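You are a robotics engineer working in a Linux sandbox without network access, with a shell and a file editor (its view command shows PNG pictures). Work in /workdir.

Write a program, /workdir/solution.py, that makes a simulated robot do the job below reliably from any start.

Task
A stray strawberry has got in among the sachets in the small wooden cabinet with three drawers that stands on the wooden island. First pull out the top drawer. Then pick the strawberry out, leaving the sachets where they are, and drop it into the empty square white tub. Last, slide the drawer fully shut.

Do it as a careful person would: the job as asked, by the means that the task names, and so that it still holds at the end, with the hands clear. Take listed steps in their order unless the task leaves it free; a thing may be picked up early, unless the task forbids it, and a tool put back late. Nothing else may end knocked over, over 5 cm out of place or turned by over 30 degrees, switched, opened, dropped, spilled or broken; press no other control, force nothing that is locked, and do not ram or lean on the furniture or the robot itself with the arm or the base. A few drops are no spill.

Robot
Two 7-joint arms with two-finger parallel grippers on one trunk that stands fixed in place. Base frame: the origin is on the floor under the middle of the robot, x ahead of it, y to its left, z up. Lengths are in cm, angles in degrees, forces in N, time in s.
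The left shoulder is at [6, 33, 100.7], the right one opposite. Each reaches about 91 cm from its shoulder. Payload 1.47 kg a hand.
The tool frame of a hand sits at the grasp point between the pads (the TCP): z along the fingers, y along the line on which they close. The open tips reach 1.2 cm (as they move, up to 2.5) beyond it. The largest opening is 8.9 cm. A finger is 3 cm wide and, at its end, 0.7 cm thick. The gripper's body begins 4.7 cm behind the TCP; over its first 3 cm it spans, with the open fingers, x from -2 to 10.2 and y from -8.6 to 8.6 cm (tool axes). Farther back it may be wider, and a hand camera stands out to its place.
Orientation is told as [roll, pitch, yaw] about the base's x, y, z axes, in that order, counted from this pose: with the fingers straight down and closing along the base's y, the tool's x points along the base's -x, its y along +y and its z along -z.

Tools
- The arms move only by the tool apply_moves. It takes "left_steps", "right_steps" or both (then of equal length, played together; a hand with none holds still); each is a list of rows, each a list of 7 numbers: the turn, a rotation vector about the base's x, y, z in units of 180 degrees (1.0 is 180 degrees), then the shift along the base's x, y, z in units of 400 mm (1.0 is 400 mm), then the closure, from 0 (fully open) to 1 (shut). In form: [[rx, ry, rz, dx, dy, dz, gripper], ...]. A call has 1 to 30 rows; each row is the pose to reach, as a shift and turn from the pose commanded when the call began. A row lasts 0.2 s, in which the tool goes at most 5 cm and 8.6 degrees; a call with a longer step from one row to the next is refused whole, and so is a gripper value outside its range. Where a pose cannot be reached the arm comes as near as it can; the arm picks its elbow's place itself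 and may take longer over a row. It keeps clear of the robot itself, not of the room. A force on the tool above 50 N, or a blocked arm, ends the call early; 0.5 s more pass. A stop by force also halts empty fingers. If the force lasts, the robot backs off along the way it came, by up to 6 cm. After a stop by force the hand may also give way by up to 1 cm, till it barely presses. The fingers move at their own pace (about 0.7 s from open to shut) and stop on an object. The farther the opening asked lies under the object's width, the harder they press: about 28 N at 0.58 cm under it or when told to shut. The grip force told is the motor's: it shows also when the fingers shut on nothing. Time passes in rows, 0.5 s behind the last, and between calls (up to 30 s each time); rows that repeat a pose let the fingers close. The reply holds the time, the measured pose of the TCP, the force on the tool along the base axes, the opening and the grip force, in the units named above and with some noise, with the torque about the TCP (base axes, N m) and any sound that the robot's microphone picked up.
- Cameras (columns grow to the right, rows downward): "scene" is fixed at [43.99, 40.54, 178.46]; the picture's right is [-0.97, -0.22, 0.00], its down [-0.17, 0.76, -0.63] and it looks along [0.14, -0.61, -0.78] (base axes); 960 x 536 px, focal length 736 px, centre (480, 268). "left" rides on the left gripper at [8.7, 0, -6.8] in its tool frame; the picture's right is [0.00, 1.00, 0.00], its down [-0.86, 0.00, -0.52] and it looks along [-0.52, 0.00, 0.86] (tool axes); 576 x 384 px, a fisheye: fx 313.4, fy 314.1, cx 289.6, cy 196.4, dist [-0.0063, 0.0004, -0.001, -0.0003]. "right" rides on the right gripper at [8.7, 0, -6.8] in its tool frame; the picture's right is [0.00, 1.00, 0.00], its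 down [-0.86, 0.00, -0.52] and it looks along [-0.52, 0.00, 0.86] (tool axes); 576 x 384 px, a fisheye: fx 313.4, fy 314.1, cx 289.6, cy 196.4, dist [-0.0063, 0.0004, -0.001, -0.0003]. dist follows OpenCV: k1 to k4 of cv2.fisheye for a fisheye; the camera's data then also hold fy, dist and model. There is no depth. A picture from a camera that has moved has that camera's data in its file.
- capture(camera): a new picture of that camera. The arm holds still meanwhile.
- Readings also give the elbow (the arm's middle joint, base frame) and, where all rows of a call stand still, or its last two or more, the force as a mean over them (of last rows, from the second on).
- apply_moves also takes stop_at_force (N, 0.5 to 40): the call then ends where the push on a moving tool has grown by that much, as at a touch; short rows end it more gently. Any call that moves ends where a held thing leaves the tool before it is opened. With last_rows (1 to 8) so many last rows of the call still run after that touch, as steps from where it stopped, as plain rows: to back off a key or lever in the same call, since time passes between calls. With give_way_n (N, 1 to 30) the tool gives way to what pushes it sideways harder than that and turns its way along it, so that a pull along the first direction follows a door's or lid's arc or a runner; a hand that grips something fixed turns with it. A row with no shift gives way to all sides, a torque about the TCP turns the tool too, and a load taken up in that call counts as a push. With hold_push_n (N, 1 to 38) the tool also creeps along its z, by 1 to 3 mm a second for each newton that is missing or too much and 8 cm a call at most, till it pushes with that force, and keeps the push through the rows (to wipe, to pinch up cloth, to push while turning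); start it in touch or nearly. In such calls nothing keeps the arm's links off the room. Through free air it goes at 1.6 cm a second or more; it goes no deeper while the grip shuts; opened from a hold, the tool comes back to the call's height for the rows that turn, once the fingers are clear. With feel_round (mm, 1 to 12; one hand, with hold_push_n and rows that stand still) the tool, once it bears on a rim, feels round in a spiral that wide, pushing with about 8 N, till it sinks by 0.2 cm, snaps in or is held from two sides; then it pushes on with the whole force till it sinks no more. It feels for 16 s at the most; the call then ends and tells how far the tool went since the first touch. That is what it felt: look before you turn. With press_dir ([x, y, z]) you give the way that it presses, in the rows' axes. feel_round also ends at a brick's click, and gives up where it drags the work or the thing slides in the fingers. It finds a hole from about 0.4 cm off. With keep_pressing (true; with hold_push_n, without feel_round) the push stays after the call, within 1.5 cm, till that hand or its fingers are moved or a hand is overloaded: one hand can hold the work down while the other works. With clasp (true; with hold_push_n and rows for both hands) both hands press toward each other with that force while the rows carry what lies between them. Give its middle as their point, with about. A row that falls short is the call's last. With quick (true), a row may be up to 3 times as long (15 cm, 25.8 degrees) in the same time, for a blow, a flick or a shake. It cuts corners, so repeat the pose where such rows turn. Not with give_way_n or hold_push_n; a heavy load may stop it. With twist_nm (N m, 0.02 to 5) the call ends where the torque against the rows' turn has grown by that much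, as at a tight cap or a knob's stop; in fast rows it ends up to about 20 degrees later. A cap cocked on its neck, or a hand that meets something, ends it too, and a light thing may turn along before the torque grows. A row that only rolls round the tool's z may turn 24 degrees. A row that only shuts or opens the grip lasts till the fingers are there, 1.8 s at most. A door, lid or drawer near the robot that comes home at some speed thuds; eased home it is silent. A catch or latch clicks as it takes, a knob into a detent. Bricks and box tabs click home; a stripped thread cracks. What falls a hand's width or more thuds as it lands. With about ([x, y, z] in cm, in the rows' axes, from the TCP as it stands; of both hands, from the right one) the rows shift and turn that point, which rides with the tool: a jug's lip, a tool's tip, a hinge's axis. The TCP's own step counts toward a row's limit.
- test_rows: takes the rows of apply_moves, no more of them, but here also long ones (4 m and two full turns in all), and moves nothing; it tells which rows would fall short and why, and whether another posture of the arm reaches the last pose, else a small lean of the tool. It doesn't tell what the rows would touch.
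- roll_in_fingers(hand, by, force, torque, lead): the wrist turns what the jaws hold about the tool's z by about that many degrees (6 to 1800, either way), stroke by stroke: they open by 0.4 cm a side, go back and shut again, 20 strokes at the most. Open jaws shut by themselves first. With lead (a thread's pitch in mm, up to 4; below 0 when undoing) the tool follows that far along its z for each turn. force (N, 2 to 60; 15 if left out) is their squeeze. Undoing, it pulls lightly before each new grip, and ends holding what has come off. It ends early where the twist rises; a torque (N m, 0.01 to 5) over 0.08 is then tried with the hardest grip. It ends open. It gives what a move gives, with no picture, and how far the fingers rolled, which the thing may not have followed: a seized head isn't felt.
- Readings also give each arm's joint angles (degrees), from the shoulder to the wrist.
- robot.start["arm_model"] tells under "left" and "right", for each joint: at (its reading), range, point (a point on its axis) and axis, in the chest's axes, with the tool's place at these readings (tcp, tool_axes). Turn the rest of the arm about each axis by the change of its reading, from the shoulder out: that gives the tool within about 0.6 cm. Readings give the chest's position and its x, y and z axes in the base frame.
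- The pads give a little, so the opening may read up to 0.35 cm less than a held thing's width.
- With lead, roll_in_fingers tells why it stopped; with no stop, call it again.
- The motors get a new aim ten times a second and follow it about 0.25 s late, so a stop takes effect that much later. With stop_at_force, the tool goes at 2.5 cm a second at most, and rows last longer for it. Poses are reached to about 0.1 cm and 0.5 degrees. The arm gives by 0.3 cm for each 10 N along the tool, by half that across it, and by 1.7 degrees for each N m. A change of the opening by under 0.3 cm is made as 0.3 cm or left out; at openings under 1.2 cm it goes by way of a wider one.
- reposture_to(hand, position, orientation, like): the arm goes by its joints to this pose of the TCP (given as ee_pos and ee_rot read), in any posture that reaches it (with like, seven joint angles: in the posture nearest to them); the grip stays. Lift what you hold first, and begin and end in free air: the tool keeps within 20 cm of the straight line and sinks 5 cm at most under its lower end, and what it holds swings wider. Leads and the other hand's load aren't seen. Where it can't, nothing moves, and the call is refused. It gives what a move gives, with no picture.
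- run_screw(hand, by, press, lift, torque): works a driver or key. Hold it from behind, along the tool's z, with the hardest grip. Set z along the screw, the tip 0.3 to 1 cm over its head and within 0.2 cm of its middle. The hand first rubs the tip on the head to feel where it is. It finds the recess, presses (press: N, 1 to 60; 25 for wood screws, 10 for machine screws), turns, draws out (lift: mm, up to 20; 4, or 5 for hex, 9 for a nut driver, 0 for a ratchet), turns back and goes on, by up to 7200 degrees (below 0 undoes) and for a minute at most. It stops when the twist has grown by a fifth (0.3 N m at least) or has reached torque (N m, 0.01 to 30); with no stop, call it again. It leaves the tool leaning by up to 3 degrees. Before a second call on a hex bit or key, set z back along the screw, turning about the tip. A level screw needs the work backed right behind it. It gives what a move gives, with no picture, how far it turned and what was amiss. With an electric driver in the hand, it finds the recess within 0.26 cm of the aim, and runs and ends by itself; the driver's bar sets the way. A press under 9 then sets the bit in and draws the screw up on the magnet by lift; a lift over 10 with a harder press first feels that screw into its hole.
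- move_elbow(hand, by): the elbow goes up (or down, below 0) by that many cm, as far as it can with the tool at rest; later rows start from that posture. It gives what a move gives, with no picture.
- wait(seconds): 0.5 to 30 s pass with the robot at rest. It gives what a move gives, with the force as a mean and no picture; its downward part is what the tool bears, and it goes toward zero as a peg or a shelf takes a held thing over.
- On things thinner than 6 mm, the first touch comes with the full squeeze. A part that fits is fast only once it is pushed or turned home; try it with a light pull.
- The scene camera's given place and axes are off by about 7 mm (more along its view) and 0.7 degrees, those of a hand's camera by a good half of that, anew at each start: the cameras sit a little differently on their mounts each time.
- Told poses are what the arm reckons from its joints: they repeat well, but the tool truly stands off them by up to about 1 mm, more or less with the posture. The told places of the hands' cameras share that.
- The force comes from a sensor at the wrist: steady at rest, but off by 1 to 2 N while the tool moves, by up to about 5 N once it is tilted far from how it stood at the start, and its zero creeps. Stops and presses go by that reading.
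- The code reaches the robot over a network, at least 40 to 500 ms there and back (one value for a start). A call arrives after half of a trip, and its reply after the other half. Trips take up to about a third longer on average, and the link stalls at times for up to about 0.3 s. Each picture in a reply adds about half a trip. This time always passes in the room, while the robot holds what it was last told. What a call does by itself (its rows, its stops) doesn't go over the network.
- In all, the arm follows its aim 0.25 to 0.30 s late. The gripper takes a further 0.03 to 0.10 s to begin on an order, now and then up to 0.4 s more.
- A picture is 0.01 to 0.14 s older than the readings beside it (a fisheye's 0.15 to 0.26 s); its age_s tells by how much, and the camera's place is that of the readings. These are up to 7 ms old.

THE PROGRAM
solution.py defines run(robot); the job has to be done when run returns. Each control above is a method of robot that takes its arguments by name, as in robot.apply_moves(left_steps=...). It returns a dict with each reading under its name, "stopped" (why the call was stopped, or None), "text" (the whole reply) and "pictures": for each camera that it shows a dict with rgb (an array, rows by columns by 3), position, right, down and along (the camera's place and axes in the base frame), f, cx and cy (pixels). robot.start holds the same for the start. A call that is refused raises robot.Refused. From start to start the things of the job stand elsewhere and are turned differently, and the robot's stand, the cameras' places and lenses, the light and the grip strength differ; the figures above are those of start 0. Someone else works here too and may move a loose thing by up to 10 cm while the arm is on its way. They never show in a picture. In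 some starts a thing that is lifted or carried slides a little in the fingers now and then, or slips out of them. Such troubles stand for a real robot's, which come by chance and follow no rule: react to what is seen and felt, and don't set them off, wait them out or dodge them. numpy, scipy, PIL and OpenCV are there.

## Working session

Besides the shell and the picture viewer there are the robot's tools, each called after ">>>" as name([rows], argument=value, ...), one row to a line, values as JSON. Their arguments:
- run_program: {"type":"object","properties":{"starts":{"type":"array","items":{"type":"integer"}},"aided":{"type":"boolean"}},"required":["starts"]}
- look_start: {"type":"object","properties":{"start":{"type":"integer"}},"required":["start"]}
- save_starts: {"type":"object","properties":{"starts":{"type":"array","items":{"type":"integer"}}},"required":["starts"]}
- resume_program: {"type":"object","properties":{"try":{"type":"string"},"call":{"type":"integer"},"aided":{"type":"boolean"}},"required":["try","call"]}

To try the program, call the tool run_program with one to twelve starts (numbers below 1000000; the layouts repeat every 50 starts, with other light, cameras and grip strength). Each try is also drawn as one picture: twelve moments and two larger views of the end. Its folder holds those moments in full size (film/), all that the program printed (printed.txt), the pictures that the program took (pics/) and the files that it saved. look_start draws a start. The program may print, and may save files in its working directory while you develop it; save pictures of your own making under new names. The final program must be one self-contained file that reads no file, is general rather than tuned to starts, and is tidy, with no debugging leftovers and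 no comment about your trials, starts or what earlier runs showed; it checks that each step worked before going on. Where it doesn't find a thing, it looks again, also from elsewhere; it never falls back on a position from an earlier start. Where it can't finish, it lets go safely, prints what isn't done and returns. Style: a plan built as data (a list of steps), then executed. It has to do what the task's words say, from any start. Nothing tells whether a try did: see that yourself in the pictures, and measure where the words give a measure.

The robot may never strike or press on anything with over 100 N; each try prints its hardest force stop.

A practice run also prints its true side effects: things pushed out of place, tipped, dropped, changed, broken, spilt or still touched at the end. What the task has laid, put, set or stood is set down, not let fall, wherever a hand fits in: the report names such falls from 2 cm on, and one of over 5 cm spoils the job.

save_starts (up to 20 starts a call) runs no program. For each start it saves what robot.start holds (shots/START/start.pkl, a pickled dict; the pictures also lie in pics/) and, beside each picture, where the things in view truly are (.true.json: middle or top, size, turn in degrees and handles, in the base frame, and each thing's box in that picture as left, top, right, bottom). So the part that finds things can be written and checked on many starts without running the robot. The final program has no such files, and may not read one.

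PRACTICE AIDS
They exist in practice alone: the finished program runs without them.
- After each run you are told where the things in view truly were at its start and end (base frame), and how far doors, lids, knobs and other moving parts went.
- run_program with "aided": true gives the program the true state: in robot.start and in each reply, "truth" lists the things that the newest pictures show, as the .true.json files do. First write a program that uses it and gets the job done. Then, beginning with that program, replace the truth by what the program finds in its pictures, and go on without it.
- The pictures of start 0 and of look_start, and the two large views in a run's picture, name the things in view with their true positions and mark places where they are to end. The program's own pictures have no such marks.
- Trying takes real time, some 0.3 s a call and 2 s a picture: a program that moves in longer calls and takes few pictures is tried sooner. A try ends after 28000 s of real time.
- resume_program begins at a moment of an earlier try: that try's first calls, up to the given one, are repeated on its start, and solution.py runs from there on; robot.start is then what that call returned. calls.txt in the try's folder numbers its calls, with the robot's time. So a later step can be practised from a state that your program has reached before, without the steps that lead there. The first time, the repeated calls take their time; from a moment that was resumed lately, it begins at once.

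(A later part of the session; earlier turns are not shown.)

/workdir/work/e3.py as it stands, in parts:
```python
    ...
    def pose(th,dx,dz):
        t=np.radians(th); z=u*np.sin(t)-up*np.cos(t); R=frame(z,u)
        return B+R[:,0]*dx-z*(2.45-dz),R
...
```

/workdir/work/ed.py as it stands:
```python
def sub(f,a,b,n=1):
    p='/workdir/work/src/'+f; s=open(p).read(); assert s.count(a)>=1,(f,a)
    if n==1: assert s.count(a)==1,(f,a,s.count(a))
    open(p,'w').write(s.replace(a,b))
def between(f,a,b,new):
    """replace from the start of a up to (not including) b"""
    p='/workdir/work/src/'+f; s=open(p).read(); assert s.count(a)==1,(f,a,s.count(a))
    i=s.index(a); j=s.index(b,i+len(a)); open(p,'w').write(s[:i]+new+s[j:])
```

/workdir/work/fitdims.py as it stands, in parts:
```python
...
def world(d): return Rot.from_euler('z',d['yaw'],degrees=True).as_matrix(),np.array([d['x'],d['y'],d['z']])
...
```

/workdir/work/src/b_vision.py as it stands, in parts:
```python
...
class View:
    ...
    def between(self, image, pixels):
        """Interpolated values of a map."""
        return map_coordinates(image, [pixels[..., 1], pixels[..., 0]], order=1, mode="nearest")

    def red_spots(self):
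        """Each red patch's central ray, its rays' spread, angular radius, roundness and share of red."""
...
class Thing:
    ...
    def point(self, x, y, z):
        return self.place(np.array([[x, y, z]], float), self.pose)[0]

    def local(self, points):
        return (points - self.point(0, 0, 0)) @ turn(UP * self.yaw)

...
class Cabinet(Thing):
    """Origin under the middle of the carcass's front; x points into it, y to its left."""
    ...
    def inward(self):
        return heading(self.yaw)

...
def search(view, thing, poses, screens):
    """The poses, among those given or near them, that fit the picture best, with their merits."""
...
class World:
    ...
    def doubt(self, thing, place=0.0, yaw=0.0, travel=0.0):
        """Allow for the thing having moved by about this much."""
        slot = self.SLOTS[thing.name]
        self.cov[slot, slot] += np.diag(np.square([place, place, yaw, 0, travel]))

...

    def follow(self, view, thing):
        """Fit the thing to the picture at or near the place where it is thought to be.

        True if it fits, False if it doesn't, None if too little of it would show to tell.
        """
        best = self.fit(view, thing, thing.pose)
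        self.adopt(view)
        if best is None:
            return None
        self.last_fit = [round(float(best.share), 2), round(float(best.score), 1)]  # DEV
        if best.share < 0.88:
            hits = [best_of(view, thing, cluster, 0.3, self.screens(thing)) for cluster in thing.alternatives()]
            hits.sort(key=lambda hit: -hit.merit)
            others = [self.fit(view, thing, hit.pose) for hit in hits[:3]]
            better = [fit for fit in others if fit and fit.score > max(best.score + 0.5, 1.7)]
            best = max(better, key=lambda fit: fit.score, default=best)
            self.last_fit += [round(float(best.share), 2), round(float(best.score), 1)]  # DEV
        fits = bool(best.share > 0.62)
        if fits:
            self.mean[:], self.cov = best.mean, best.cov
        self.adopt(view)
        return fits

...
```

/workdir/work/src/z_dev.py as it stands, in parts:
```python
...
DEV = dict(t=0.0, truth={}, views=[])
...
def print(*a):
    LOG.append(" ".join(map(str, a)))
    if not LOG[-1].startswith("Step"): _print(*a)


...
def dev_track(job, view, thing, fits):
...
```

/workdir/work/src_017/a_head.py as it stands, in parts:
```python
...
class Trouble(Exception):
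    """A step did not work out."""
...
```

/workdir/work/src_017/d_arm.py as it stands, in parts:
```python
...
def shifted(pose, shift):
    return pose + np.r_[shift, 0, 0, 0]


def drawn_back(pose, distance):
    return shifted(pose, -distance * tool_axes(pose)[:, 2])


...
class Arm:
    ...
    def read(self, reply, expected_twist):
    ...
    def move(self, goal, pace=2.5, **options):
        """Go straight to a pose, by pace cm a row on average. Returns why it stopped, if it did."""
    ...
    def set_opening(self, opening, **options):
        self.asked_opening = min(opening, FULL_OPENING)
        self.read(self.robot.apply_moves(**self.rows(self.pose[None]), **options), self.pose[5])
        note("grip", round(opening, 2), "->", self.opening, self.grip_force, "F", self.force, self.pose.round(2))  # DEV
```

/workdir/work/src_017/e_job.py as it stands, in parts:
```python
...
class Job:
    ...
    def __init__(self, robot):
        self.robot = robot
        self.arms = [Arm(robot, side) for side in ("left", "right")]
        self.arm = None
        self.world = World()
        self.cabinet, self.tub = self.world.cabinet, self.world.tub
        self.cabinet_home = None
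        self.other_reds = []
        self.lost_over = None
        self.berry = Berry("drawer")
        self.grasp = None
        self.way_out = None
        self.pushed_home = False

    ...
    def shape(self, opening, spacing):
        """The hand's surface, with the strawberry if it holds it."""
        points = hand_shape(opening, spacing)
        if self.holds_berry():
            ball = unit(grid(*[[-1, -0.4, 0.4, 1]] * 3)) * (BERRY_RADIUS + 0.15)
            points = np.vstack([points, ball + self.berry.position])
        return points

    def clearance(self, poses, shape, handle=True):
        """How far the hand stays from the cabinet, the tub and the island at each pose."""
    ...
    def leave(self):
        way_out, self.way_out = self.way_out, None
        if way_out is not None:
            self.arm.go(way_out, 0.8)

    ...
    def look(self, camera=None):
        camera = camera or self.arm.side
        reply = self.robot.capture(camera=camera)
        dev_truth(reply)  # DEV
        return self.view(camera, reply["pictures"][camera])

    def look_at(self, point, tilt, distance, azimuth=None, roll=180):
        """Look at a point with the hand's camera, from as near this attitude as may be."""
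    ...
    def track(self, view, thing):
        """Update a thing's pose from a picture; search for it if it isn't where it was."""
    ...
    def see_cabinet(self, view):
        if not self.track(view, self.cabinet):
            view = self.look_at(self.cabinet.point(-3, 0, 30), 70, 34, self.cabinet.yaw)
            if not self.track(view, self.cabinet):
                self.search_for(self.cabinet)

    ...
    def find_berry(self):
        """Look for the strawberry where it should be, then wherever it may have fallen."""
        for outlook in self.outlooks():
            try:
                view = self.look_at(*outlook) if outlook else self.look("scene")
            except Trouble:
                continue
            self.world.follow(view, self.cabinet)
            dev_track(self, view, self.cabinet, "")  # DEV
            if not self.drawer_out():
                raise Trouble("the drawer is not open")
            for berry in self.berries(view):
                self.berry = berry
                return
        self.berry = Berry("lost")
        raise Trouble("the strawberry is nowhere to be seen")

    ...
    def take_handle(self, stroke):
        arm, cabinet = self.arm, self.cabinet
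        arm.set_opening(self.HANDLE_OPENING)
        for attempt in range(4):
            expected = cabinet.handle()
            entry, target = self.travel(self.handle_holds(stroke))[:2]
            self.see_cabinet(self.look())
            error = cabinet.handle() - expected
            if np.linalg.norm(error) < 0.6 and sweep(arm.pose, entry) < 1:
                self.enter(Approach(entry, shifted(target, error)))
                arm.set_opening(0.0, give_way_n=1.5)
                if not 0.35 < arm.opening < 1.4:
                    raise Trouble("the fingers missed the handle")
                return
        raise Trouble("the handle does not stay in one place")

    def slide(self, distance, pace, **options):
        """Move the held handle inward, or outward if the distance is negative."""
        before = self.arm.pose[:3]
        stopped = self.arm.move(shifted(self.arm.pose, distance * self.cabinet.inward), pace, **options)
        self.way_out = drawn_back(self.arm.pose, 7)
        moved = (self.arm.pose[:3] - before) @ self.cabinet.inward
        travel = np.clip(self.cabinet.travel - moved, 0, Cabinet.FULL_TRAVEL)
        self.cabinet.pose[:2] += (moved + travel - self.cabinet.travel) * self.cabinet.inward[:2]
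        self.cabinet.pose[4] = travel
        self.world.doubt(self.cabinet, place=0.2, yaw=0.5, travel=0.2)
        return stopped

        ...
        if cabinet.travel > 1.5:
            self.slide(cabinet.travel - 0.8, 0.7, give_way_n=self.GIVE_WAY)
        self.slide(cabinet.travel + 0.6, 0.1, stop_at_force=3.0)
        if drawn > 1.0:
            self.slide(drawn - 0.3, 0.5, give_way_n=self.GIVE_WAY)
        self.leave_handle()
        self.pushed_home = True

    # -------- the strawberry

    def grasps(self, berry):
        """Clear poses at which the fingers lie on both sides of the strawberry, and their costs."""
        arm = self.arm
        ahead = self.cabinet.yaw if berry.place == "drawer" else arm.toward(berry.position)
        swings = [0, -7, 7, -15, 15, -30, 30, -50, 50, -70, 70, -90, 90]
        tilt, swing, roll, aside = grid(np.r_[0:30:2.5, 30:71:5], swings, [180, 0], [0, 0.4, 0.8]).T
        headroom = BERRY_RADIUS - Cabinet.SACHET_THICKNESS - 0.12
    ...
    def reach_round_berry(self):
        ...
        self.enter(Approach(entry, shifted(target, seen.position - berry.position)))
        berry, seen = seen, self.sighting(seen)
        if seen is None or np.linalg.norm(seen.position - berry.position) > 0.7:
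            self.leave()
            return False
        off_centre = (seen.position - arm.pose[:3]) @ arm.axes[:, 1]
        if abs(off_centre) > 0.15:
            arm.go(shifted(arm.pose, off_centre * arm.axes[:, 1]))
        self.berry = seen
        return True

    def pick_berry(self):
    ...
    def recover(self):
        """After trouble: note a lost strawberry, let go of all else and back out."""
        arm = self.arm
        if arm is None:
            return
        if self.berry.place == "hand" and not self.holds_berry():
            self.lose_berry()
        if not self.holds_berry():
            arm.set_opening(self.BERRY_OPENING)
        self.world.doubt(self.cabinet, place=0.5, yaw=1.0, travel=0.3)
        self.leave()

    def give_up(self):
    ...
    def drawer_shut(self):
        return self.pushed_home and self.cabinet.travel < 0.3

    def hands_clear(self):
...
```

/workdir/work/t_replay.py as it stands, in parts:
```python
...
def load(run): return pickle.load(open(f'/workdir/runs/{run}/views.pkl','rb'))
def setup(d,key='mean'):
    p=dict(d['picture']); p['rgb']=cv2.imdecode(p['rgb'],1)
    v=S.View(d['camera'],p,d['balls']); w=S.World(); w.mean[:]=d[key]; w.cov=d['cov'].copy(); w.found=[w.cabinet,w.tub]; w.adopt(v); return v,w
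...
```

```bash
cd /workdir/work; python3 summ.py 017 | cut -c1-420; grep -n "heard" -B3 -A3 ../runs/017_start3/printed.txt | cut -c1-260; grep -n "Step: slide" -A22 ../runs/017_start29/printed.txt | cut -c1-230 | grep -v "approach\|test_rows" | head -24
```

```text
== 017_start1 test_rows 0 looks 16 The job is done. cpu 10.9
   [31]grip dF [0.2, -0.2, 0.0] slide[4.4, 1.1, -0.1] [48] drag 2.0 False [60]grip dF [0.0, -0.2, 0.4] slide[6.8, 1.3, -0.3] width 3.23 yaw -83 cab yaw 6 [84]BERRY 2.75>2.99 7.9N [120]grip dF [0.2, 0.4, 2.5] slide[-4.3, -0.7, 0.2] [129]HEARD : thud'] slide[-1.0, -0.5, 0.6]S slide[-5.7, -0.4, -0.9]
== 017_start3 test_rows 4 looks 17 The job is done. cpu 10.0
   [32]grip dF [0.6, 0.3, 2.0] slide[3.8, 1.1, -1.7] [47] drag 5.5 False [59]grip dF [0.2, -0.4, 1.0] slide[6.3, 0.8, -0.2] width 3.11 yaw -89 cab yaw 2 [82]BERRY 2.63>2.97 8.1N [88]MISS #12 scene tub False [0.61, [88]MISS #12 scene tub ('find', False) [118]grip dF [0.2, 0.4, 1.3] slide[-3.0, 0.2, 0.1] slide[-0.5, -1.1, 0.0]S slide[-7.1, 0.8, 1.2]
== 017_start5 test_rows 4 looks 16 The job is done. cpu 11.8
   [31]grip dF [-0.6, -0.2, 0.4] slide[3.6, 0.0, 0.2] [46] drag 11.0 False [57]grip dF [0.0, 0.1, 0.0] slide[7.1, 1.0, 0.0] width 3.18 yaw -85 cab yaw 6 [83]BERRY 2.7>3.01 9.0N [120]grip dF [0.0, 0.2, 1.0] slide[-4.0, 0.1, 0.6] [128]HEARD : thud'] slide[0.0, -0.2, 0.3]S slide[-2.3, -1.9, 0.3]
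== 017_start8 test_rows 4 looks 18 The job is done. cpu 11.2
   [32]grip dF [0.1, -0.1, 2.3] slide[3.2, 0.1, 1.2] [47] drag 8.0 False [59]grip dF [0.1, 0.3, 1.5] slide[1.7, 0.7, 2.5] width 3.08 yaw -79 cab yaw 6 [83]BERRY 2.6>2.96 11.7N [89]MISS #12 scene tub False [0.46, [89]MISS #12 scene tub ('find', False) [123]grip dF [-0.1, 0.5, 0.2] slide[-3.4, 0.1, 0.5] [131]HEARD : thud'] slide[-0.8, 0.2, 0.2]S slide[-6.1, 0.0, 0.4]
== 017_start9 test_rows 18 looks 14 The job is done. cpu 10.3
   [32]grip dF [0.7, 0.2, 1.8] slide[3.5, -0.7, -3.5] width 3.32 yaw -86 cab yaw 3 [59]BERRY 2.82>3.08 7.6N [100]grip dF [0.1, 0.0, 0.0] slide[-2.7, -0.3, 0.0] [109]HEARD : thud'] slide[-0.9, -1.0, -0.2]S 
   [126] unwind [ 34.6  16.6 130.7  39.  -22.4 150.1] [ 0.01  0.04 -0.06  0.01  0.21  0.04] [ 30. -50.   0. 120.  -0.  66.   0.] None
  
== 017_start11 test_rows 0 looks 14 The job is done. cpu 11.0
   [32]grip dF [0.4, -0.1, 1.7] slide[2.1, -3.2, 0.3] width 3.25 yaw -133 cab yaw -40 [60]BERRY 2.77>2.97 5.3N [100]grip dF [-0.2, 0.0, 1.4] slide[-1.7, 2.0, 0.2] slide[-0.3, 0.8, 0.5]S
== 017_start16 test_rows 0 looks 17 The job is done. cpu 9.7
   [32]grip dF [-0.5, 0.0, 0.2] slide[5.5, 0.3, -0.1] [49] drag 3.0 False [61]grip dF [-0.4, -0.1, -0.1] slide[6.3, 1.0, 0.1] width 3.32 yaw -88 cab yaw 2 [86]BERRY 2.82>3.09 7.7N [92]MISS #12 scene tub False [0.26, [92]MISS #12 scene tub ('find', False) [125]grip dF [-0.4, -0.3, 0.3] slide[-5.7, -1.5, -0.1] [134]HEARD : thud'] slide[4.1, 2.3, 0.3]S slide[-7.7, -1.1, 0.9]
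== 017_start21 test_rows 0 looks 4 Not done: pull out the top drawer; pick the strawberry out; drop the strawberry into the t cpu 14.4
   
   Trouble: the right hand finds no free way
   
   Trouble: the right hand finds no free way
   
   Trouble: the right hand finds no free way
   
   Trouble: the right hand finds no free way
  
== 017_start22 test_rows 4 looks 13 The job is done. cpu 9.5
   [34]grip dF [0.5, -0.2, 1.2] slide[5.0, -0.3, 0.5] width 3.33 yaw -93 cab yaw -4 [63]BERRY 2.82>3.08 8.0N [104]grip dF [0.6, 0.1, 2.3] slide[-3.0, 0.0, -0.3] slide[-0.4, -0.5, -0.2]S
== 017_start29 test_rows 0 looks 19 Not done: slide the drawer shut cpu 9.6
   [32]grip dF [-0.1, 0.0, -0.5] slide[4.2, -0.9, -0.5] width 3.22 yaw -94 cab yaw -3 [59]BERRY 2.74>2.92 8.5N [96]grip dF [0.1, 0.3, 0.0] slide[-3.6, 0.2, -0.2] slide[1.7, -0.2, 0.4]S [116]grip dF [-0.7, 0.1, 0.3] slide[-1.5, 0.7, 0.1]S [131]grip dF [0.1, 0.0, 0.1] slide[-0.5, -0.2, 0.2]S [147]grip dF [-0.4, 0.1, 0.0] slide[-0.3, 0.4, 0.0]S
49:Step: slide the drawer shut
50-[84] grip 4.0 -> 4.0 0.0 F [ 0.2 -0.3 -0.6] [ 60.68  19.29 108.58  33.67  -8.8  165.64]
52-[91] move left [ 50.5  -1.3 115.5  79.9  -3.9  87.2] -> [-0.04 -0.05  0.   -0.01 -0.25  0.13] [-35. -42.  64. 128. -70.  10.  20.] F [ 1.  -0.6 -0.7] grip 4.0 0.0 None []
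53-[91]   see #14 left cabinet True [0.91, 4.8] [74.25 -2.47 -2.76  0.03 11.62] handle err [0.2  0.   0.03] travel true 11.69 berry [68.5, 17.6, 89.7]
54-[96] move left [ 57.4  -1.7 114.3  79.9  -3.9  87.2] -> [-0.01  0.06 -0.01  0.3   0.02 -0.28] [-57. -44.  76. 117. -76.   2.  29.] F [ 0.4 -0.8 -1. ] grip 4.0 0.1 None []
55-[96] grip 0.0 -> 0.76 28.1 F [ 0.5 -0.5 -1. ] [ 57.39  -1.6  114.22  80.1   -3.92  87.2 ]
56-[102] move left [ 68.2  -2.1 114.2  80.1  -3.9  87.2] -> [-0.08 -0.04  0.02  0.    0.    0.  ] [-87. -44.  95.  98. -71.  -2.  25.] F [-3.2 -0.6 -1.2] grip 0.76 28.5 None []
57-[103] move left [ 69.6  -2.2 114.2  80.1  -3.9  87.2] -> [-1.27  0.08 -0.02  0.1  -0.03  0.08] [-88. -44.  96.  97. -71.  -2.  25.] F [ 2.1 -1.  -0.6] grip 0.76 28.3 stopped in row 5 (left hand): the force on the tool changed b
58-[103] grip 4.0 -> 4.0 0.1 F [ 1.  -0.4 -1.2] [ 68.29  -2.12 114.23  80.2   -3.95  87.28]
59-[107] move left [ 61.4  -1.8 115.4  80.2  -3.9  87.3] -> [-0.05 -0.06  0.04  0.    0.    0.  ] [-68. -41.  83. 110. -73.   1.  25.] F [ 1.  -0.5 -1. ] grip 4.0 0.1 None []
60-[107]   see #15 left cabinet True [0.94, 5.2] [74.23 -2.52 -2.59  0.03  0.72] handle err [ 0.16 -0.09  0.03] travel true 0.78 berry [68.5, 17.6, 89.7]
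61:Step: slide the drawer shut
62-[107] grip 4.0 -> 4.0 0.0 F [ 0.9 -0.4 -1. ] [ 61.39  -1.88 115.43  80.2   -3.95  87.28]
64-[110] move left [ 61.4  -1.9 115.5  79.9  -3.6  87.4] -> [ 0.07  0.03 -0.03 -0.41 -0.25 -0.3 ] [-68. -39.  84. 110. -73.   3.  23.] F [ 0.7 -0.5 -1. ] grip 4.0 0.1 None []
65-[110]   see #16 left cabinet True [0.87, 4.4, 0.93, 5.1] [74.25 -2.5  -2.44  0.03  0.65] handle err [ 0.25 -0.08  0.03] travel true 0.78 berry [68.5, 17.6, 89.7]
66-[116] move left [ 68.4  -2.2 114.3  79.9  -3.6  87.4] -> [ 0.01  0.08  0.04  0.1   0.07 -0.35] [-88. -44.  96.  98. -69.  -1.  22.] F [ 0.8 -0.3 -1.3] grip 4.0 0.0 None []
67-[116] grip 0.0 -> 0.76 27.5 F [ 0.1 -0.2 -1. ] [ 68.36  -2.21 114.23  79.92  -3.63  87.4 ]
68-[119] move left [ 69.6  -2.3 114.2  79.9  -3.6  87.4] -> [-1.25  0.05  0.   -0.   -0.02  0.08] [-88. -44.  96.  98. -68.  -1.  22.] F [-0.7  0.4 -1.2] grip 0.76 28.7 stopped in row 5 (left hand): the force on the tool changed b
69-[119] grip 4.0 -> 4.0 0.1 F [ 0.8 -0.2 -0.7] [ 68.36  -2.2  114.32  79.92  -3.65  87.48]
70-[123] move left [ 61.5  -1.9 115.4  79.9  -3.7  87.5] -> [-0.    0.02 -0.08  0.    0.    0.  ] [-68. -41.  83. 110. -71.   1.  23.] F [ 0.9 -0.6 -1.1] grip 4.0 0.1 None []
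71-[123]   see #17 left cabinet True [0.95, 5.3] [74.23 -2.54 -2.52  0.03  0.72] handle err [ 0.07 -0.11  0.03] travel true 0.75 berry [68.5, 17.6, 89.7]
72:Step: slide the drawer shut
73-[123] grip 4.0 -> 4.0 0.1 F [ 0.9 -0.5 -1.2] [ 61.49  -1.89 115.37  79.92  -3.65  87.48]
75-[126] move left [ 61.4  -2.  115.5  79.9  -3.5  87.5] -> [-0.02  0.02  0.1  -0.01 -0.14 -0.  ] [-67. -40.  83. 110. -71.   2.  23.] F [ 0.9 -0.5 -1. ] grip 4.0 0.0 None []
```

```bash
cd /workdir/work; for s in 1 9 16 3 22 11; do echo == $s; grep "Step: slide" -A22 ../runs/017_start$s/printed.txt | grep -A6 "grip 0.0" | grep -v "test_rows" | sed -E 's/\[[-0-9. ]+\] F/F/' | cut -c1-330 | grep "move\|see" | head -3;  grep "see #" ../runs/017_start$s/printed.txt | tail -1 | cut -c1-170; done
```

```text
== 1
[126] move right [ 71.3  -3.8 114.1  79.8   8.2 -83.9] -> [-0.19 -0.03 -0.01  0.19  0.07  0.44] F [-4.7 -0.9 -0.1] grip 0.77 27.5 None []
[129] move right [ 72.7  -3.6 114.1  80.    8.3 -83.5] -> [-0.46 -0.01 -0.01  0.1   0.01  0.  ] F [-1.4 -0.7  0.3] grip 0.77 27.3 stopped in row 14 (right hand): the force on the tool changed by as much as was asked; the commanded pose now lies on the row's line, as far along as the tool got ['heard: thud']
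[131] move right [ 73.7  -3.5 114.1  80.1   8.3 -83.5] -> [-0.18  0.11  0.03 -0.31 -0.91 -0.52] F [-6.1 -0.6 -1.2] grip 0.77 28.1 None []
[135]   see #18 right cabinet True [0.89, 4.4] [78.53 -2.75  5.75 -0.17  0.01] handle err [ 0.09  0.3  -0.17] travel true 0.0 berry [59.2, -2.5, 89.8]
== 9
[106] move left [ 65.6   2.5 114.2  80.    3.7  92.8] -> [-0.06 -0.02 -0.01  0.   -0.02  0.08] F [-2.  -0.8  0.3] grip 0.76 27.7 None []
[109] move left [ 67.    2.6 114.2  80.    3.7  92.9] -> [-0.47 -0.02 -0.02  0.    0.    0.  ] F [-0.2 -1.5  0.1] grip 0.76 27.0 stopped in row 12 (left hand): the force on the tool changed by as much as was asked; the commanded pose now lies on the row's line, as far along as the tool got ['heard: thud']
[113] move left [ 59.7   2.3 115.4  80.    3.7  92.9] -> [-0.03 -0.04 -0.03  0.    0.    0.  ] F [ 0.9 -0.7  0.3] grip 4.0 0.0 None []
[113]   see #16 left cabinet True [0.86, 3.9, 0.86, 3.9] [71.6   2.75  2.67 -0.02 -0.02] handle err [ 0.08  0.04 -0.02] travel true 0.0 berry [58.2, 9.2, 89.8]
== 16
[131] move right [ 70.7  -5.  114.2  80.1   1.9 -88.5] -> [-0.21 -0.01 -0.01 -0.61  0.51  0.48] F [-5.6 -0.6 -0.2] grip 0.76 27.6 None []
[134] move right [ 72.1  -5.  114.2  79.5   2.4 -88. ] -> [-0.36  0.06  0.03 -0.01  0.44  0.22] F [4.2 3.2 0.2] grip 0.76 28.6 stopped in row 14 (right hand): the force on the tool changed by as much as was asked; the commanded pose now lies on the row's line, as far along as the tool got ['heard: thud']
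[136] move right [ 74.2  -4.8 114.3  79.4   2.9 -87.8] -> [-0.46  0.13  0.09 -0.02  0.42  0.3 ] F [-7.6 -0.2  0.8] grip 0.76 27.6 None []
[141]   see #18 right cabinet True [0.95, 5.2] [78.84 -4.57  1.55 -0.04 -0.05] handle err [ 0.04  0.11 -0.04] travel true 0.0 berry [58.5, -4.8, 89.7]
== 3
[124] move left [ 67.8  -0.1 114.2  80.1   2.9  92.2] -> [-0.06 -0.01  0.   -0.59 -0.35 -0.03] F [-2.1  0.4  0.1] grip 0.75 23.0 None []
[127] move left [ 69.2  -0.1 114.2  79.6   2.6  92.1] -> [-0.47 -0.05  0.    0.    0.    0.  ] F [ 0.4 -0.9  0. ] grip 0.75 23.3 stopped in row 13 (left hand): the force on the tool changed by as much as was asked; the commanded pose now lies on the row's line, as far along as the tool got []
[130] move left [ 72.9   0.  114.2  79.6   2.6  92.1] -> [-0.35 -0.1   0.16 -0.06 -1.69 -1.12] F [-6.2  1.   1.2] grip 0.75 23.1 None []
[135]   see #18 left cabinet True [0.91, 4.5] [77.49 -0.04  1.85 -0.01 -0.05] handle err [ 0.19 -0.19 -0.01] travel true 0.0 berry [58.1, 12.3, 89.7]
== 22
[110] move right [ 72.4 -13.7 114.2  80.1  -5.8 -94. ] -> [-0.08  0.01  0.01 -0.1   0.01 -0.  ] F [-2.9  0.3  0.5] grip 0.77 28.1 None []
[113] move right [ 73.8 -13.8 114.2  80.   -5.8 -94. ] -> [-0.52  0.03  0.    0.09 -0.17 -0.02] F [-0.3 -0.2  0.6] grip 0.77 28.3 stopped in row 12 (right hand): the force on the tool changed by as much as was asked; the commanded pose now lies on the row's line, as far along as the tool got []
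[118] move right [ 66.4 -13.3 115.4  80.1  -5.9 -94. ] -> [ 0.01 -0.01  0.01 -0.1   0.01 -0.  ] F [0.4 0.  0.5] grip 3.99 0.0 None []
[118]   see #15 right cabinet True [0.95, 5.1] [ 78.39 -14.11  -3.98  -0.11  -0.02] handle err [ 0.27  0.1  -0.11] travel true 0.0 berry [61.3, -14.9, 89.8]
== 11
[105] move right [  58.9  -60.4  114.2   61.7  -50.9 -129.6] -> [-0.01  0.04  0.02  0.07  0.09  0.18] F [-1.2  1.5 -0.4] grip 0.76 28.6 None []
[108] move right [  60.   -61.3  114.3   61.8  -50.8 -129.4] -> [-0.43  0.35 -0.01  0.    0.    0.  ] F [ 0.2  0.3 -0.1] grip 0.76 27.8 stopped in row 11 (right hand): the force on the tool changed by as much as was asked; the commanded pose now lies on the row's line, as far along as the tool got []
[112] move right [  54.3  -56.5  115.5   61.8  -50.8 -129.4] -> [-0.03 -0.03 -0.03 -0.1  -0.13 -0.02] F [ 0.4 -0.6 -0.2] grip 4.0 0.1 None []
[112]   see #16 right cabinet True [0.87, 4.3, 0.87, 4.3] [ 63.57 -64.26 -39.72  -0.01   0.01] handle err [ 0.04  0.09 -0.01] travel true 0.0 berry [44.8, -49.0, 89.7]
```

```bash
cd /workdir/work; cat > t_w.py <<'E'
import glob,re,os; from t_replay import *
for d in sorted(sum((glob.glob(f'/workdir/runs/{a}*') for a in sys.argv[1:]),[])):
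    L=open(d+'/log.txt' if os.path.exists(d+'/log.txt') else d+'/printed.txt').read().splitlines(); k=None
    for l in L:
        m=re.search(r'see #(\d+)',l)
        if m: k=int(m.group(1))
        if ' width ' in l:
            V=load(os.path.basename(d)); out=[]
            for j in (k-2,k-1,k):
                v,w=setup(V[j],'after'); c=np.array(V[j]['truth']['strawberry']['centre'])
                sp=min(v.red_spots(),key=lambda s:np.linalg.norm(np.cross(s.ray,c-v.eye))); dist=np.linalg.norm(c-v.eye)
                out.append('%s r%.2f'%((4*dist*np.sqrt(np.linalg.eigvalsh(sp.spread)[1:])).round(2),2.76/sp.roundness))
            print(os.path.basename(d),v.camera,*out,l.split('] ')[1])
E
python3 t_w.py 017
```

```text
017_start1 right [2.75 3.44] r3.45 [2.72 3.41] r3.46 [2.66 3.21] r3.33 width 3.23 yaw -83 cab yaw 6
017_start11 right [2.82 3.49] r3.41 [2.75 3.54] r3.55 [2.74 3.26] r3.29 width 3.25 yaw -133 cab yaw -40
017_start16 right [2.78 3.45] r3.42 [2.81 3.46] r3.40 [2.74 3.32] r3.34 width 3.32 yaw -88 cab yaw 2
017_start22 right [2.81 3.48] r3.42 [2.81 3.46] r3.39 [2.73 3.34] r3.38 width 3.33 yaw -93 cab yaw -4
017_start29 left [2.89 3.59] r3.42 [2.88 3.61] r3.46 [2.87 3.26] r3.13 width 3.22 yaw -94 cab yaw -3
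017_start3 left [2.82 3.49] r3.41 [2.81 3.51] r3.44 [2.81 3.14] r3.09 width 3.11 yaw -89 cab yaw 2
017_start5 left [2.84 3.6 ] r3.49 [2.82 3.54] r3.47 [2.76 3.2 ] r3.20 width 3.18 yaw -85 cab yaw 6
017_start8 left [2.88 3.5 ] r3.36 [2.82 3.52] r3.45 [2.75 3.08] r3.09 width 3.08 yaw -79 cab yaw 6
017_start9 left [2.74 3.45] r3.48 [2.74 3.45] r3.48 [2.7  3.33] r3.40 width 3.32 yaw -86 cab yaw 3
```

```bash
cd /workdir/work; python3 - <<'E'
from ed import *
f='e_job.py'
sub(f,'''        self.cabinet_home = None
''','''        self.cabinet_home = None
        self.drawn_nearer = 0.0
''')
sub(f,'''                    raise Trouble("the fingers missed the handle")
                return
''','''                    raise Trouble("the fingers missed the handle")
                self.cabinet_home = cabinet.point(self.drawn_nearer, 0, 0)
                return
''')
between(f,'    def slide(self','    # -------- the strawberry','''    def slide(self, distance, pace):
        """Move the held handle inward, or outward if the distance is negative.

        Beyond the ends of the drawer's travel the cabinet moves along.
        """
        arm, cabinet, before = self.arm, self.cabinet, self.arm.pose[:3]
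        arm.move(shifted(arm.pose, distance * cabinet.inward), pace, give_way_n=self.GIVE_WAY)
        self.way_out = drawn_back(arm.pose, 7)
        moved = (arm.pose[:3] - before) @ cabinet.inward
        travel = np.clip(cabinet.travel - moved, 0, Cabinet.FULL_TRAVEL)
        cabinet.pose[:2] += (moved + travel - cabinet.travel) * cabinet.inward[:2]
        cabinet.pose[4] = travel
        self.drawn_nearer = cabinet.local(self.cabinet_home)[0]
        self.world.doubt(cabinet, place=0.2, yaw=0.5, travel=0.2)

    def leave_handle(self):
        self.arm.set_opening(self.HANDLE_OPENING)
        self.leave()
        self.see_cabinet(self.look())
        self.drawn_nearer = self.cabinet.local(self.cabinet_home)[0]

    def pull(self, distance):
        self.take_handle(-distance)
        self.slide(-distance, 0.7)
        self.leave_handle()

    def pull_drawer(self):
        self.see_cabinet(self.look_at(self.cabinet.point(-3, 0, 22), 70, 34, self.cabinet.yaw))
        self.pull(Cabinet.FULL_TRAVEL - self.cabinet.travel)

    def shut_drawer(self):
        """Ease the drawer home, and push the cabinet back if it was drawn nearer."""
        cabinet = self.cabinet
        self.take_handle(cabinet.travel + max(self.drawn_nearer, 0.5))
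        if cabinet.travel > 1.2:
            self.slide(cabinet.travel - 0.4, 0.7)
        self.slide(cabinet.travel + 0.4, 0.04)
        if self.drawn_nearer > 0.5:
            self.slide(self.drawn_nearer + 0.2, 0.5)
        self.leave_handle()
        self.pushed_home = True

''')
sub(f,'''        return self.pushed_home and self.cabinet.travel < 0.3
''','''        return self.pushed_home and self.cabinet.travel < 0.3 and self.drawn_nearer < 2.5
''')
sub(f,'''        self.berry = seen
        return True
''','''        self.berry = seen._replace(silhouette=berry.silhouette)
        return True
''')
sub(f,'''            self.world.follow(view, self.cabinet)
            dev_track(self, view, self.cabinet, "")  # DEV
        return min(''','''            self.world.follow(view, self.cabinet, widely=self.way_out is None)
            dev_track(self, view, self.cabinet, "")  # DEV
        return min(''')
sub(f,'''        self.world.doubt(self.cabinet, place=0.5, yaw=1.0, travel=0.3)
        self.leave()
''','''        if self.way_out is None and self.clearance(arm.pose[None], self.shape(arm.opening, 1.2))[0] < 0.3:
            self.way_out = drawn_back(arm.pose, 8)
        self.leave()
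        self.world.doubt(self.cabinet, place=0.5, yaw=1.0, travel=0.3)
        self.track(self.look("scene"), self.cabinet)
''')
f='b_vision.py'
sub(f,'''    def follow(self, view, thing):
        """Fit the thing to the picture at or near the place where it is thought to be.
''','''    def follow(self, view, thing, widely=True):
        """Fit the thing to the picture where it is thought to be, or widely at its alternatives too.
''')
sub(f,"        if best.share < 0.88:\n","        if widely and best.share < 0.88:\n")
E
python3 build.py
```

```text
1493 lines
```

>>> run_program(starts=[21,29,4,7,10,12,13,14,15,17,18,19], aided=true)

```text
start 21: the program ran to its end; ended at 156 s after 81 calls; force stops 0; side effects: none; picture: runs/018_start21/film.png
truly, at the start (base frame, cm): sweetener drawer middle [57.4, -73.6, 113.2], slid to 0.0 (shut 0.0, open 12.0); strawberry middle [58.3, -74.6, 112.4], turned -140.0 degrees; plastic tub middle [58.6, -30.8, 93.0], turned -55.0 degrees; sweetener sachet middle [54.5, -77.2, 111.3], turned -135.0 degrees
truly, at the end (base frame, cm): sweetener drawer middle [57.2, -73.3, 113.2], slid to 0.32 (shut 0.0, open 12.0); strawberry middle [59.8, -30.8, 89.7], turned -86.0 degrees; plastic tub middle [58.6, -30.8, 93.0], turned -55.0 degrees; sweetener sachet middle [54.3, -76.9, 111.3], turned -135.0 degrees; sweetener sachet middle [61.2, -71.1, 111.3], turned -130.0 degrees; salt drawer middle [57.4, -73.6, 102.6], slid to 0.0 (shut 0.0, open 12.0)
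truly, parts that move: sweetener drawer slides from 0 (shut) to 120 (open) mm: 0 at the start, 0 to 120 on the way, 3.2 at the end; salt drawer slides from 0 (shut) to 120 (open) mm: 0 at the start, 0 to 0 on the way, 0 at the end; pepper drawer slides from 0 (shut) to 120 (open) mm: 0 at the start, 0 to 0 on the way, 0 at the end; call key slides from 0 (shut) to 3 (open) mm: -0 at the start, -0 to -0 on the way, -0 at the end; 9 key slides from 0 (shut) to 3 (open) mm: -0 at the start, -0 to -0 on the way, -0 at the end; 6 key slides from 0 (shut) to 3 (open) mm: -0 at the start, -0 to -0 on the way, -0 at the end; 0 key slides from 0 (shut) to 3 (open) mm: -0 at the start, -0 to -0 on the way, -0 at the end; 3 key slides from 0 (shut) to 3 (open) mm: -0 at the start, -0 to -0 on the way, -0 at the end
The job is done.
cpu 10.4

start 29: the program ran to its end; ended at 178 s after 84 calls; force stops 0; side effects: none; picture: runs/018_start29/film.png
truly, at the start (base frame, cm): sweetener drawer middle [77.3, -2.6, 113.2], slid to 0.0 (shut 0.0, open 12.0); strawberry middle [78.7, -2.7, 112.4], turned -93.0 degrees; plastic tub middle [65.7, 18.0, 93.0], turned 71.0 degrees; sweetener sachet middle [78.0, -7.2, 111.3], turned -88.0 degrees
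truly, at the end (base frame, cm): sweetener drawer middle [76.8, -2.6, 113.2], slid to 0.41 (shut 0.0, open 12.0); strawberry middle [67.8, 18.0, 89.7], turned -90.0 degrees; plastic tub middle [65.7, 18.0, 93.0], turned 71.0 degrees
truly, parts that move: sweetener drawer slides from 0 (shut) to 120 (open) mm: 0 at the start, 0 to 118.2 on the way, 4.1 at the end; salt drawer slides from 0 (shut) to 120 (open) mm: 0 at the start, 0 to 0 on the way, 0 at the end; pepper drawer slides from 0 (shut) to 120 (open) mm: 0 at the start, 0 to 0 on the way, 0 at the end; call key slides from 0 (shut) to 3 (open) mm: -0 at the start, -0 to -0 on the way, -0 at the end; 9 key slides from 0 (shut) to 3 (open) mm: -0 at the start, -0 to -0 on the way, -0 at the end; 0 key slides from 0 (shut) to 3 (open) mm: -0 at the start, -0 to -0 on the way, -0 at the end; 8 key slides from 0 (shut) to 3 (open) mm: -0 at the start, -0 to -0 on the way, -0 at the end; 6 key slides from 0 (shut) to 3 (open) mm: -0 at the start, -0 to -0 on the way, -0 at the end
Not done: 
cpu 9.6

start 4: the program ran to its end; ended at 122 s after 65 calls; force stops 0; side effects: none; picture: runs/018_start4/film.png
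truly, at the start (base frame, cm): sweetener drawer middle [82.6, -19.4, 113.2], slid to 0.0 (shut 0.0, open 12.0); strawberry middle [83.9, -19.6, 112.4], turned -96.0 degrees; plastic tub middle [58.2, 9.8, 93.0], turned -175.0 degrees
truly, at the end (base frame, cm): sweetener drawer middle [82.3, -19.4, 113.2], slid to 0.25 (shut 0.0, open 12.0); strawberry middle [59.8, 10.0, 89.7], turned -41.0 degrees; plastic tub middle [58.2, 9.8, 93.0], turned -175.0 degrees
truly, parts that move: sweetener drawer slides from 0 (shut) to 120 (open) mm: 0 at the start, 0 to 119.9 on the way, 2.5 at the end; salt drawer slides from 0 (shut) to 120 (open) mm: 0 at the start, 0 to 0 on the way, 0 at the end; pepper drawer slides from 0 (shut) to 120 (open) mm: 0 at the start, 0 to 0 on the way, 0 at the end; call key slides from 0 (shut) to 3 (open) mm: -0 at the start, -0 to -0 on the way, -0 at the end; 9 key slides from 0 (shut) to 3 (open) mm: -0 at the start, -0 to -0 on the way, -0 at the end; 6 key slides from 0 (shut) to 3 (open) mm: -0 at the start, -0 to -0 on the way, -0 at the end; 0 key slides from 0 (shut) to 3 (open) mm: -0 at the start, -0 to -0 on the way, -0 at the end; 3 key slides from 0 (shut) to 3 (open) mm: -0 at the start, -0 to -0 on the way, -0 at the end
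The job is done.
cpu 10.8

start 7: the program ran to its end; ended at 110 s after 58 calls; force stops 0; side effects: none; picture: runs/018_start7/film.png
truly, at the start (base frame, cm): sweetener drawer middle [76.1, -17.1, 113.2], slid to 0.0 (shut 0.0, open 12.0); strawberry middle [77.5, -17.3, 112.4], turned -95.0 degrees; plastic tub middle [55.1, 1.5, 93.0], turned 128.0 degrees
truly, at the end (base frame, cm): sweetener drawer middle [75.8, -17.1, 113.2], slid to 0.36 (shut 0.0, open 12.0); strawberry middle [56.1, 1.9, 89.7], turned -26.0 degrees; plastic tub middle [55.1, 1.5, 93.0], turned 128.0 degrees; sweetener sachet middle [76.2, -21.7, 111.3], turned -91.0 degrees
truly, parts that move: sweetener drawer slides from 0 (shut) to 120 (open) mm: 0 at the start, 0 to 119.6 on the way, 3.6 at the end; salt drawer slides from 0 (shut) to 120 (open) mm: 0 at the start, 0 to 0 on the way, 0 at the end; pepper drawer slides from 0 (shut) to 120 (open) mm: 0 at the start, 0 to 0 on the way, 0 at the end; call key slides from 0 (shut) to 3 (open) mm: -0 at the start, -0 to -0 on the way, -0 at the end; 9 key slides from 0 (shut) to 3 (open) mm: -0 at the start, -0 to -0 on the way, -0 at the end; 6 key slides from 0 (shut) to 3 (open) mm: -0 at the start, -0 to -0 on the way, -0 at the end; 0 key slides from 0 (shut) to 3 (open) mm: -0 at the start, -0 to -0 on the way, -0 at the end; 3 key slides from 0 (shut) to 3 (open) mm: -0 at the start, -0 to -0 on the way, -0 at the end
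The job is done.
cpu 9.3

start 10: the program ran to its end; ended at 114 s after 55 calls; force stops 0; side effects: none; picture: runs/018_start10/film.png
truly, at the start (base frame, cm): sweetener drawer middle [77.7, -9.9, 113.2], slid to 0.0 (shut 0.0, open 12.0); strawberry middle [79.1, -9.9, 112.4], turned -94.0 degrees; plastic tub middle [55.3, -13.5, 93.0], turned 73.0 degrees
truly, at the end (base frame, cm): sweetener drawer middle [77.6, -9.8, 113.2], slid to 0.15 (shut 0.0, open 12.0); strawberry middle [55.7, -12.7, 89.7], turned -66.0 degrees; plastic tub middle [55.4, -13.5, 93.0], turned 73.0 degrees
truly, parts that move: sweetener drawer slides from 0 (shut) to 120 (open) mm: 0 at the start, 0 to 119.7 on the way, 1.5 at the end; salt drawer slides from 0 (shut) to 120 (open) mm: 0 at the start, 0 to 0 on the way, 0 at the end; pepper drawer slides from 0 (shut) to 120 (open) mm: 0 at the start, 0 to 0 on the way, 0 at the end; call key slides from 0 (shut) to 3 (open) mm: -0 at the start, -0 to -0 on the way, -0 at the end; 9 key slides from 0 (shut) to 3 (open) mm: -0 at the start, -0 to -0 on the way, -0 at the end; 6 key slides from 0 (shut) to 3 (open) mm: -0 at the start, -0 to -0 on the way, -0 at the end; 0 key slides from 0 (shut) to 3 (open) mm: -0 at the start, -0 to -0 on the way, -0 at the end; 3 key slides from 0 (shut) to 3 (open) mm: -0 at the start, -0 to -0 on the way, -0 at the end
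The job is done.
cpu 9.1

start 12: the program ran to its end; ended at 154 s after 61 calls; force stops 0; side effects: none; picture: runs/018_start12/film.png
truly, at the start (base frame, cm): sweetener drawer middle [82.3, -10.8, 113.2], slid to 0.0 (shut 0.0, open 12.0); strawberry middle [83.7, -10.8, 112.4], turned -86.0 degrees; plastic tub middle [61.5, 27.5, 93.0], turned 115.0 degrees
truly, at the end (base frame, cm): sweetener drawer middle [82.2, -10.9, 113.2], slid to 0.09 (shut 0.0, open 12.0); strawberry middle [62.6, 28.7, 89.7], turned -44.0 degrees; plastic tub middle [61.5, 27.5, 93.0], turned 115.0 degrees
truly, parts that move: sweetener drawer slides from 0 (shut) to 120 (open) mm: 0 at the start, 0 to 120 on the way, 0.9 at the end; salt drawer slides from 0 (shut) to 120 (open) mm: 0 at the start, 0 to 0 on the way, 0 at the end; pepper drawer slides from 0 (shut) to 120 (open) mm: 0 at the start, 0 to 0 on the way, 0 at the end; call key slides from 0 (shut) to 3 (open) mm: -0 at the start, -0 to -0 on the way, -0 at the end; 9 key slides from 0 (shut) to 3 (open) mm: -0 at the start, -0 to -0 on the way, -0 at the end; 6 key slides from 0 (shut) to 3 (open) mm: -0 at the start, -0 to -0 on the way, -0 at the end; 0 key slides from 0 (shut) to 3 (open) mm: -0 at the start, -0 to -0 on the way, -0 at the end; 3 key slides from 0 (shut) to 3 (open) mm: -0 at the start, -0 to -0 on the way, -0 at the end
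The job is done.
cpu 8.8

start 13: the program ran to its end; ended at 157 s after 84 calls; force stops 0; side effects: none; picture: runs/018_start13/film.png
truly, at the start (base frame, cm): sweetener drawer middle [73.6, -1.4, 113.2], slid to 0.0 (shut 0.0, open 12.0); strawberry middle [75.0, -1.4, 112.4], turned -88.0 degrees; plastic tub middle [56.8, -7.3, 93.0], turned 42.0 degrees; sweetener sachet middle [74.6, -5.9, 111.3], turned -83.0 degrees
truly, at the end (base frame, cm): sweetener drawer middle [73.1, -1.4, 113.2], slid to 0.36 (shut 0.0, open 12.0); strawberry middle [55.0, -5.8, 89.8], turned -53.0 degrees; plastic tub middle [56.8, -7.3, 93.0], turned 42.0 degrees
truly, parts that move: sweetener drawer slides from 0 (shut) to 120 (open) mm: 0 at the start, 0 to 118.3 on the way, 3.6 at the end; salt drawer slides from 0 (shut) to 120 (open) mm: 0 at the start, 0 to 0 on the way, 0 at the end; pepper drawer slides from 0 (shut) to 120 (open) mm: 0 at the start, 0 to 0 on the way, 0 at the end; call key slides from 0 (shut) to 3 (open) mm: -0 at the start, -0 to -0 on the way, -0 at the end; 9 key slides from 0 (shut) to 3 (open) mm: -0 at the start, -0 to -0 on the way, -0 at the end; 6 key slides from 0 (shut) to 3 (open) mm: -0 at the start, -0 to -0 on the way, -0 at the end; 0 key slides from 0 (shut) to 3 (open) mm: -0 at the start, -0 to -0 on the way, -0 at the end; 3 key slides from 0 (shut) to 3 (open) mm: -0 at the start, -0 to -0 on the way, -0 at the end
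Not done: 
cpu 9.4

start 14: the program ran to its end; ended at 105 s after 55 calls; force stops 0; side effects: none; picture: runs/018_start14/film.png
truly, at the start (base frame, cm): sweetener drawer middle [84.2, -21.4, 113.2], slid to 0.0 (shut 0.0, open 12.0); strawberry middle [85.6, -21.6, 112.4], turned -97.0 degrees; plastic tub middle [54.5, -4.8, 93.0], turned 71.0 degrees
truly, at the end (base frame, cm): sweetener drawer middle [83.9, -21.4, 113.2], slid to 0.29 (shut 0.0, open 12.0); strawberry middle [55.4, -4.3, 89.7], turned -50.0 degrees; plastic tub middle [54.5, -4.8, 93.0], turned 71.0 degrees
truly, parts that move: sweetener drawer slides from 0 (shut) to 120 (open) mm: 0 at the start, 0 to 120 on the way, 2.9 at the end; salt drawer slides from 0 (shut) to 120 (open) mm: 0 at the start, 0 to 0 on the way, 0 at the end; pepper drawer slides from 0 (shut) to 120 (open) mm: 0 at the start, 0 to 0 on the way, 0 at the end; call key slides from 0 (shut) to 3 (open) mm: -0 at the start, -0 to -0 on the way, -0 at the end; 9 key slides from 0 (shut) to 3 (open) mm: -0 at the start, -0 to -0 on the way, -0 at the end; 6 key slides from 0 (shut) to 3 (open) mm: -0 at the start, -0 to -0 on the way, -0 at the end; 3 key slides from 0 (shut) to 3 (open) mm: -0 at the start, -0 to -0 on the way, -0 at the end; 0 key slides from 0 (shut) to 3 (open) mm: -0 at the start, -0 to -0 on the way, -0 at the end
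The job is done.
cpu 8.2

start 15: the program ran to its end; ended at 175 s after 88 calls; force stops 0; side effects: none; picture: runs/018_start15/film.png
truly, at the start (base frame, cm): sweetener drawer middle [73.4, -22.0, 113.2], slid to 0.0 (shut 0.0, open 12.0); strawberry middle [74.8, -22.1, 112.4], turned -96.0 degrees; plastic tub middle [58.2, 1.4, 93.0], turned 164.0 degrees; sweetener sachet middle [73.9, -26.6, 111.3], turned -91.0 degrees; sweetener sachet middle [74.7, -17.6, 111.3], turned -86.0 degrees
truly, at the end (base frame, cm): sweetener drawer middle [72.8, -21.9, 113.2], slid to 0.56 (shut 0.0, open 12.0); strawberry middle [58.7, 2.1, 89.7], turned -72.0 degrees; plastic tub middle [58.2, 1.4, 93.0], turned 164.0 degrees; sweetener sachet middle [73.3, -26.5, 111.3], turned -91.0 degrees; sweetener sachet middle [74.1, -17.5, 111.3], turned -86.0 degrees; salt drawer middle [73.4, -22.0, 102.6], slid to 0.0 (shut 0.0, open 12.0)
truly, parts that move: sweetener drawer slides from 0 (shut) to 120 (open) mm: 0 at the start, 0 to 118.2 on the way, 5.6 at the end; salt drawer slides from 0 (shut) to 120 (open) mm: 0 at the start, 0 to 0 on the way, 0 at the end; pepper drawer slides from 0 (shut) to 120 (open) mm: 0 at the start, 0 to 0 on the way, 0 at the end; call key slides from 0 (shut) to 3 (open) mm: -0 at the start, -0 to -0 on the way, -0 at the end; 9 key slides from 0 (shut) to 3 (open) mm: -0 at the start, -0 to -0 on the way, -0 at the end; 6 key slides from 0 (shut) to 3 (open) mm: -0 at the start, -0 to -0 on the way, -0 at the end; 0 key slides from 0 (shut) to 3 (open) mm: -0 at the start, -0 to -0 on the way, -0 at the end; 3 key slides from 0 (shut) to 3 (open) mm: -0 at the start, -0 to -0 on the way, -0 at the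 end
Not done: slide the drawer shut
cpu 10.0

start 17: the program ran to its end; ended at 140 s after 66 calls; force stops 0; side effects: none; picture: runs/018_start17/film.png
truly, at the start (base frame, cm): sweetener drawer middle [77.5, -7.7, 113.2], slid to 0.0 (shut 0.0, open 12.0); strawberry middle [78.9, -7.8, 112.4], turned -95.0 degrees; plastic tub middle [57.7, 5.3, 93.0], turned -12.0 degrees
truly, at the end (base frame, cm): sweetener drawer middle [77.2, -7.6, 113.2], slid to 0.31 (shut 0.0, open 12.0); strawberry middle [59.4, 5.7, 89.7], turned -25.0 degrees; plastic tub middle [57.7, 5.3, 93.0], turned -12.0 degrees
truly, parts that move: sweetener drawer slides from 0 (shut) to 120 (open) mm: 0 at the start, 0 to 119.3 on the way, 3.1 at the end; salt drawer slides from 0 (shut) to 120 (open) mm: 0 at the start, 0 to 0 on the way, 0 at the end; pepper drawer slides from 0 (shut) to 120 (open) mm: 0 at the start, 0 to 0 on the way, 0 at the end; call key slides from 0 (shut) to 3 (open) mm: -0 at the start, -0 to -0 on the way, -0 at the end; 9 key slides from 0 (shut) to 3 (open) mm: -0 at the start, -0 to -0 on the way, -0 at the end; 6 key slides from 0 (shut) to 3 (open) mm: -0 at the start, -0 to -0 on the way, -0 at the end; 0 key slides from 0 (shut) to 3 (open) mm: -0 at the start, -0 to -0 on the way, -0 at the end; 3 key slides from 0 (shut) to 3 (open) mm: -0 at the start, -0 to -0 on the way, -0 at the end
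The job is done.
cpu 8.8

start 18: the program ran to its end; ended at 172 s after 83 calls; force stops 0; side effects: none; picture: runs/018_start18/film.png
truly, at the start (base frame, cm): sweetener drawer middle [83.0, -9.4, 113.2], slid to 0.0 (shut 0.0, open 12.0); strawberry middle [84.4, -9.4, 112.4], turned -88.0 degrees; plastic tub middle [57.5, 10.6, 93.0], turned 100.0 degrees
truly, at the end (base frame, cm): sweetener drawer middle [82.4, -9.4, 113.2], slid to 0.47 (shut 0.0, open 12.0); strawberry middle [58.7, 11.7, 89.7], turned -41.0 degrees; plastic tub middle [57.5, 10.6, 93.0], turned 100.0 degrees
truly, parts that move: sweetener drawer slides from 0 (shut) to 120 (open) mm: 0 at the start, 0 to 118 on the way, 4.7 at the end; salt drawer slides from 0 (shut) to 120 (open) mm: 0 at the start, 0 to 0 on the way, 0 at the end; pepper drawer slides from 0 (shut) to 120 (open) mm: 0 at the start, 0 to 0 on the way, 0 at the end; call key slides from 0 (shut) to 3 (open) mm: -0 at the start, -0 to -0 on the way, -0 at the end; 9 key slides from 0 (shut) to 3 (open) mm: -0 at the start, -0 to -0 on the way, -0 at the end; 6 key slides from 0 (shut) to 3 (open) mm: -0 at the start, -0 to -0 on the way, -0 at the end; 0 key slides from 0 (shut) to 3 (open) mm: -0 at the start, -0 to -0 on the way, -0 at the end; 3 key slides from 0 (shut) to 3 (open) mm: -0 at the start, -0 to -0 on the way, -0 at the end
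Not done: slide the drawer shut
cpu 11.1

start 19: the program ran to its end; ended at 164 s after 84 calls; force stops 0; side effects: none; picture: runs/018_start19/film.png
truly, at the start (base frame, cm): sweetener drawer middle [73.1, -5.9, 113.2], slid to 0.0 (shut 0.0, open 12.0); strawberry middle [74.5, -5.9, 112.4], turned -90.0 degrees; plastic tub middle [54.7, 3.1, 93.0], turned 105.0 degrees; sweetener sachet middle [74.0, -10.4, 111.3], turned -85.0 degrees; sweetener sachet middle [74.0, -1.4, 111.3], turned -80.0 degrees
truly, at the end (base frame, cm): sweetener drawer middle [72.5, -5.9, 113.2], slid to 0.51 (shut 0.0, open 12.0); strawberry middle [55.0, 1.7, 89.8], turned -49.0 degrees; plastic tub middle [54.7, 3.1, 93.0], turned 105.0 degrees; sweetener sachet middle [73.4, -10.4, 111.3], turned -85.0 degrees
truly, parts that move: sweetener drawer slides from 0 (shut) to 120 (open) mm: 0 at the start, 0 to 117.8 on the way, 5.1 at the end; salt drawer slides from 0 (shut) to 120 (open) mm: 0 at the start, 0 to 0 on the way, 0 at the end; pepper drawer slides from 0 (shut) to 120 (open) mm: 0 at the start, 0 to 0 on the way, 0 at the end; call key slides from 0 (shut) to 3 (open) mm: -0 at the start, -0 to -0 on the way, -0 at the end; 9 key slides from 0 (shut) to 3 (open) mm: -0 at the start, -0 to -0 on the way, -0 at the end; 6 key slides from 0 (shut) to 3 (open) mm: -0 at the start, -0 to -0 on the way, -0 at the end; 0 key slides from 0 (shut) to 3 (open) mm: -0 at the start, -0 to -0 on the way, -0 at the end; 3 key slides from 0 (shut) to 3 (open) mm: -0 at the start, -0 to -0 on the way, -0 at the end
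Not done: slide the drawer shut
cpu 9.8
```

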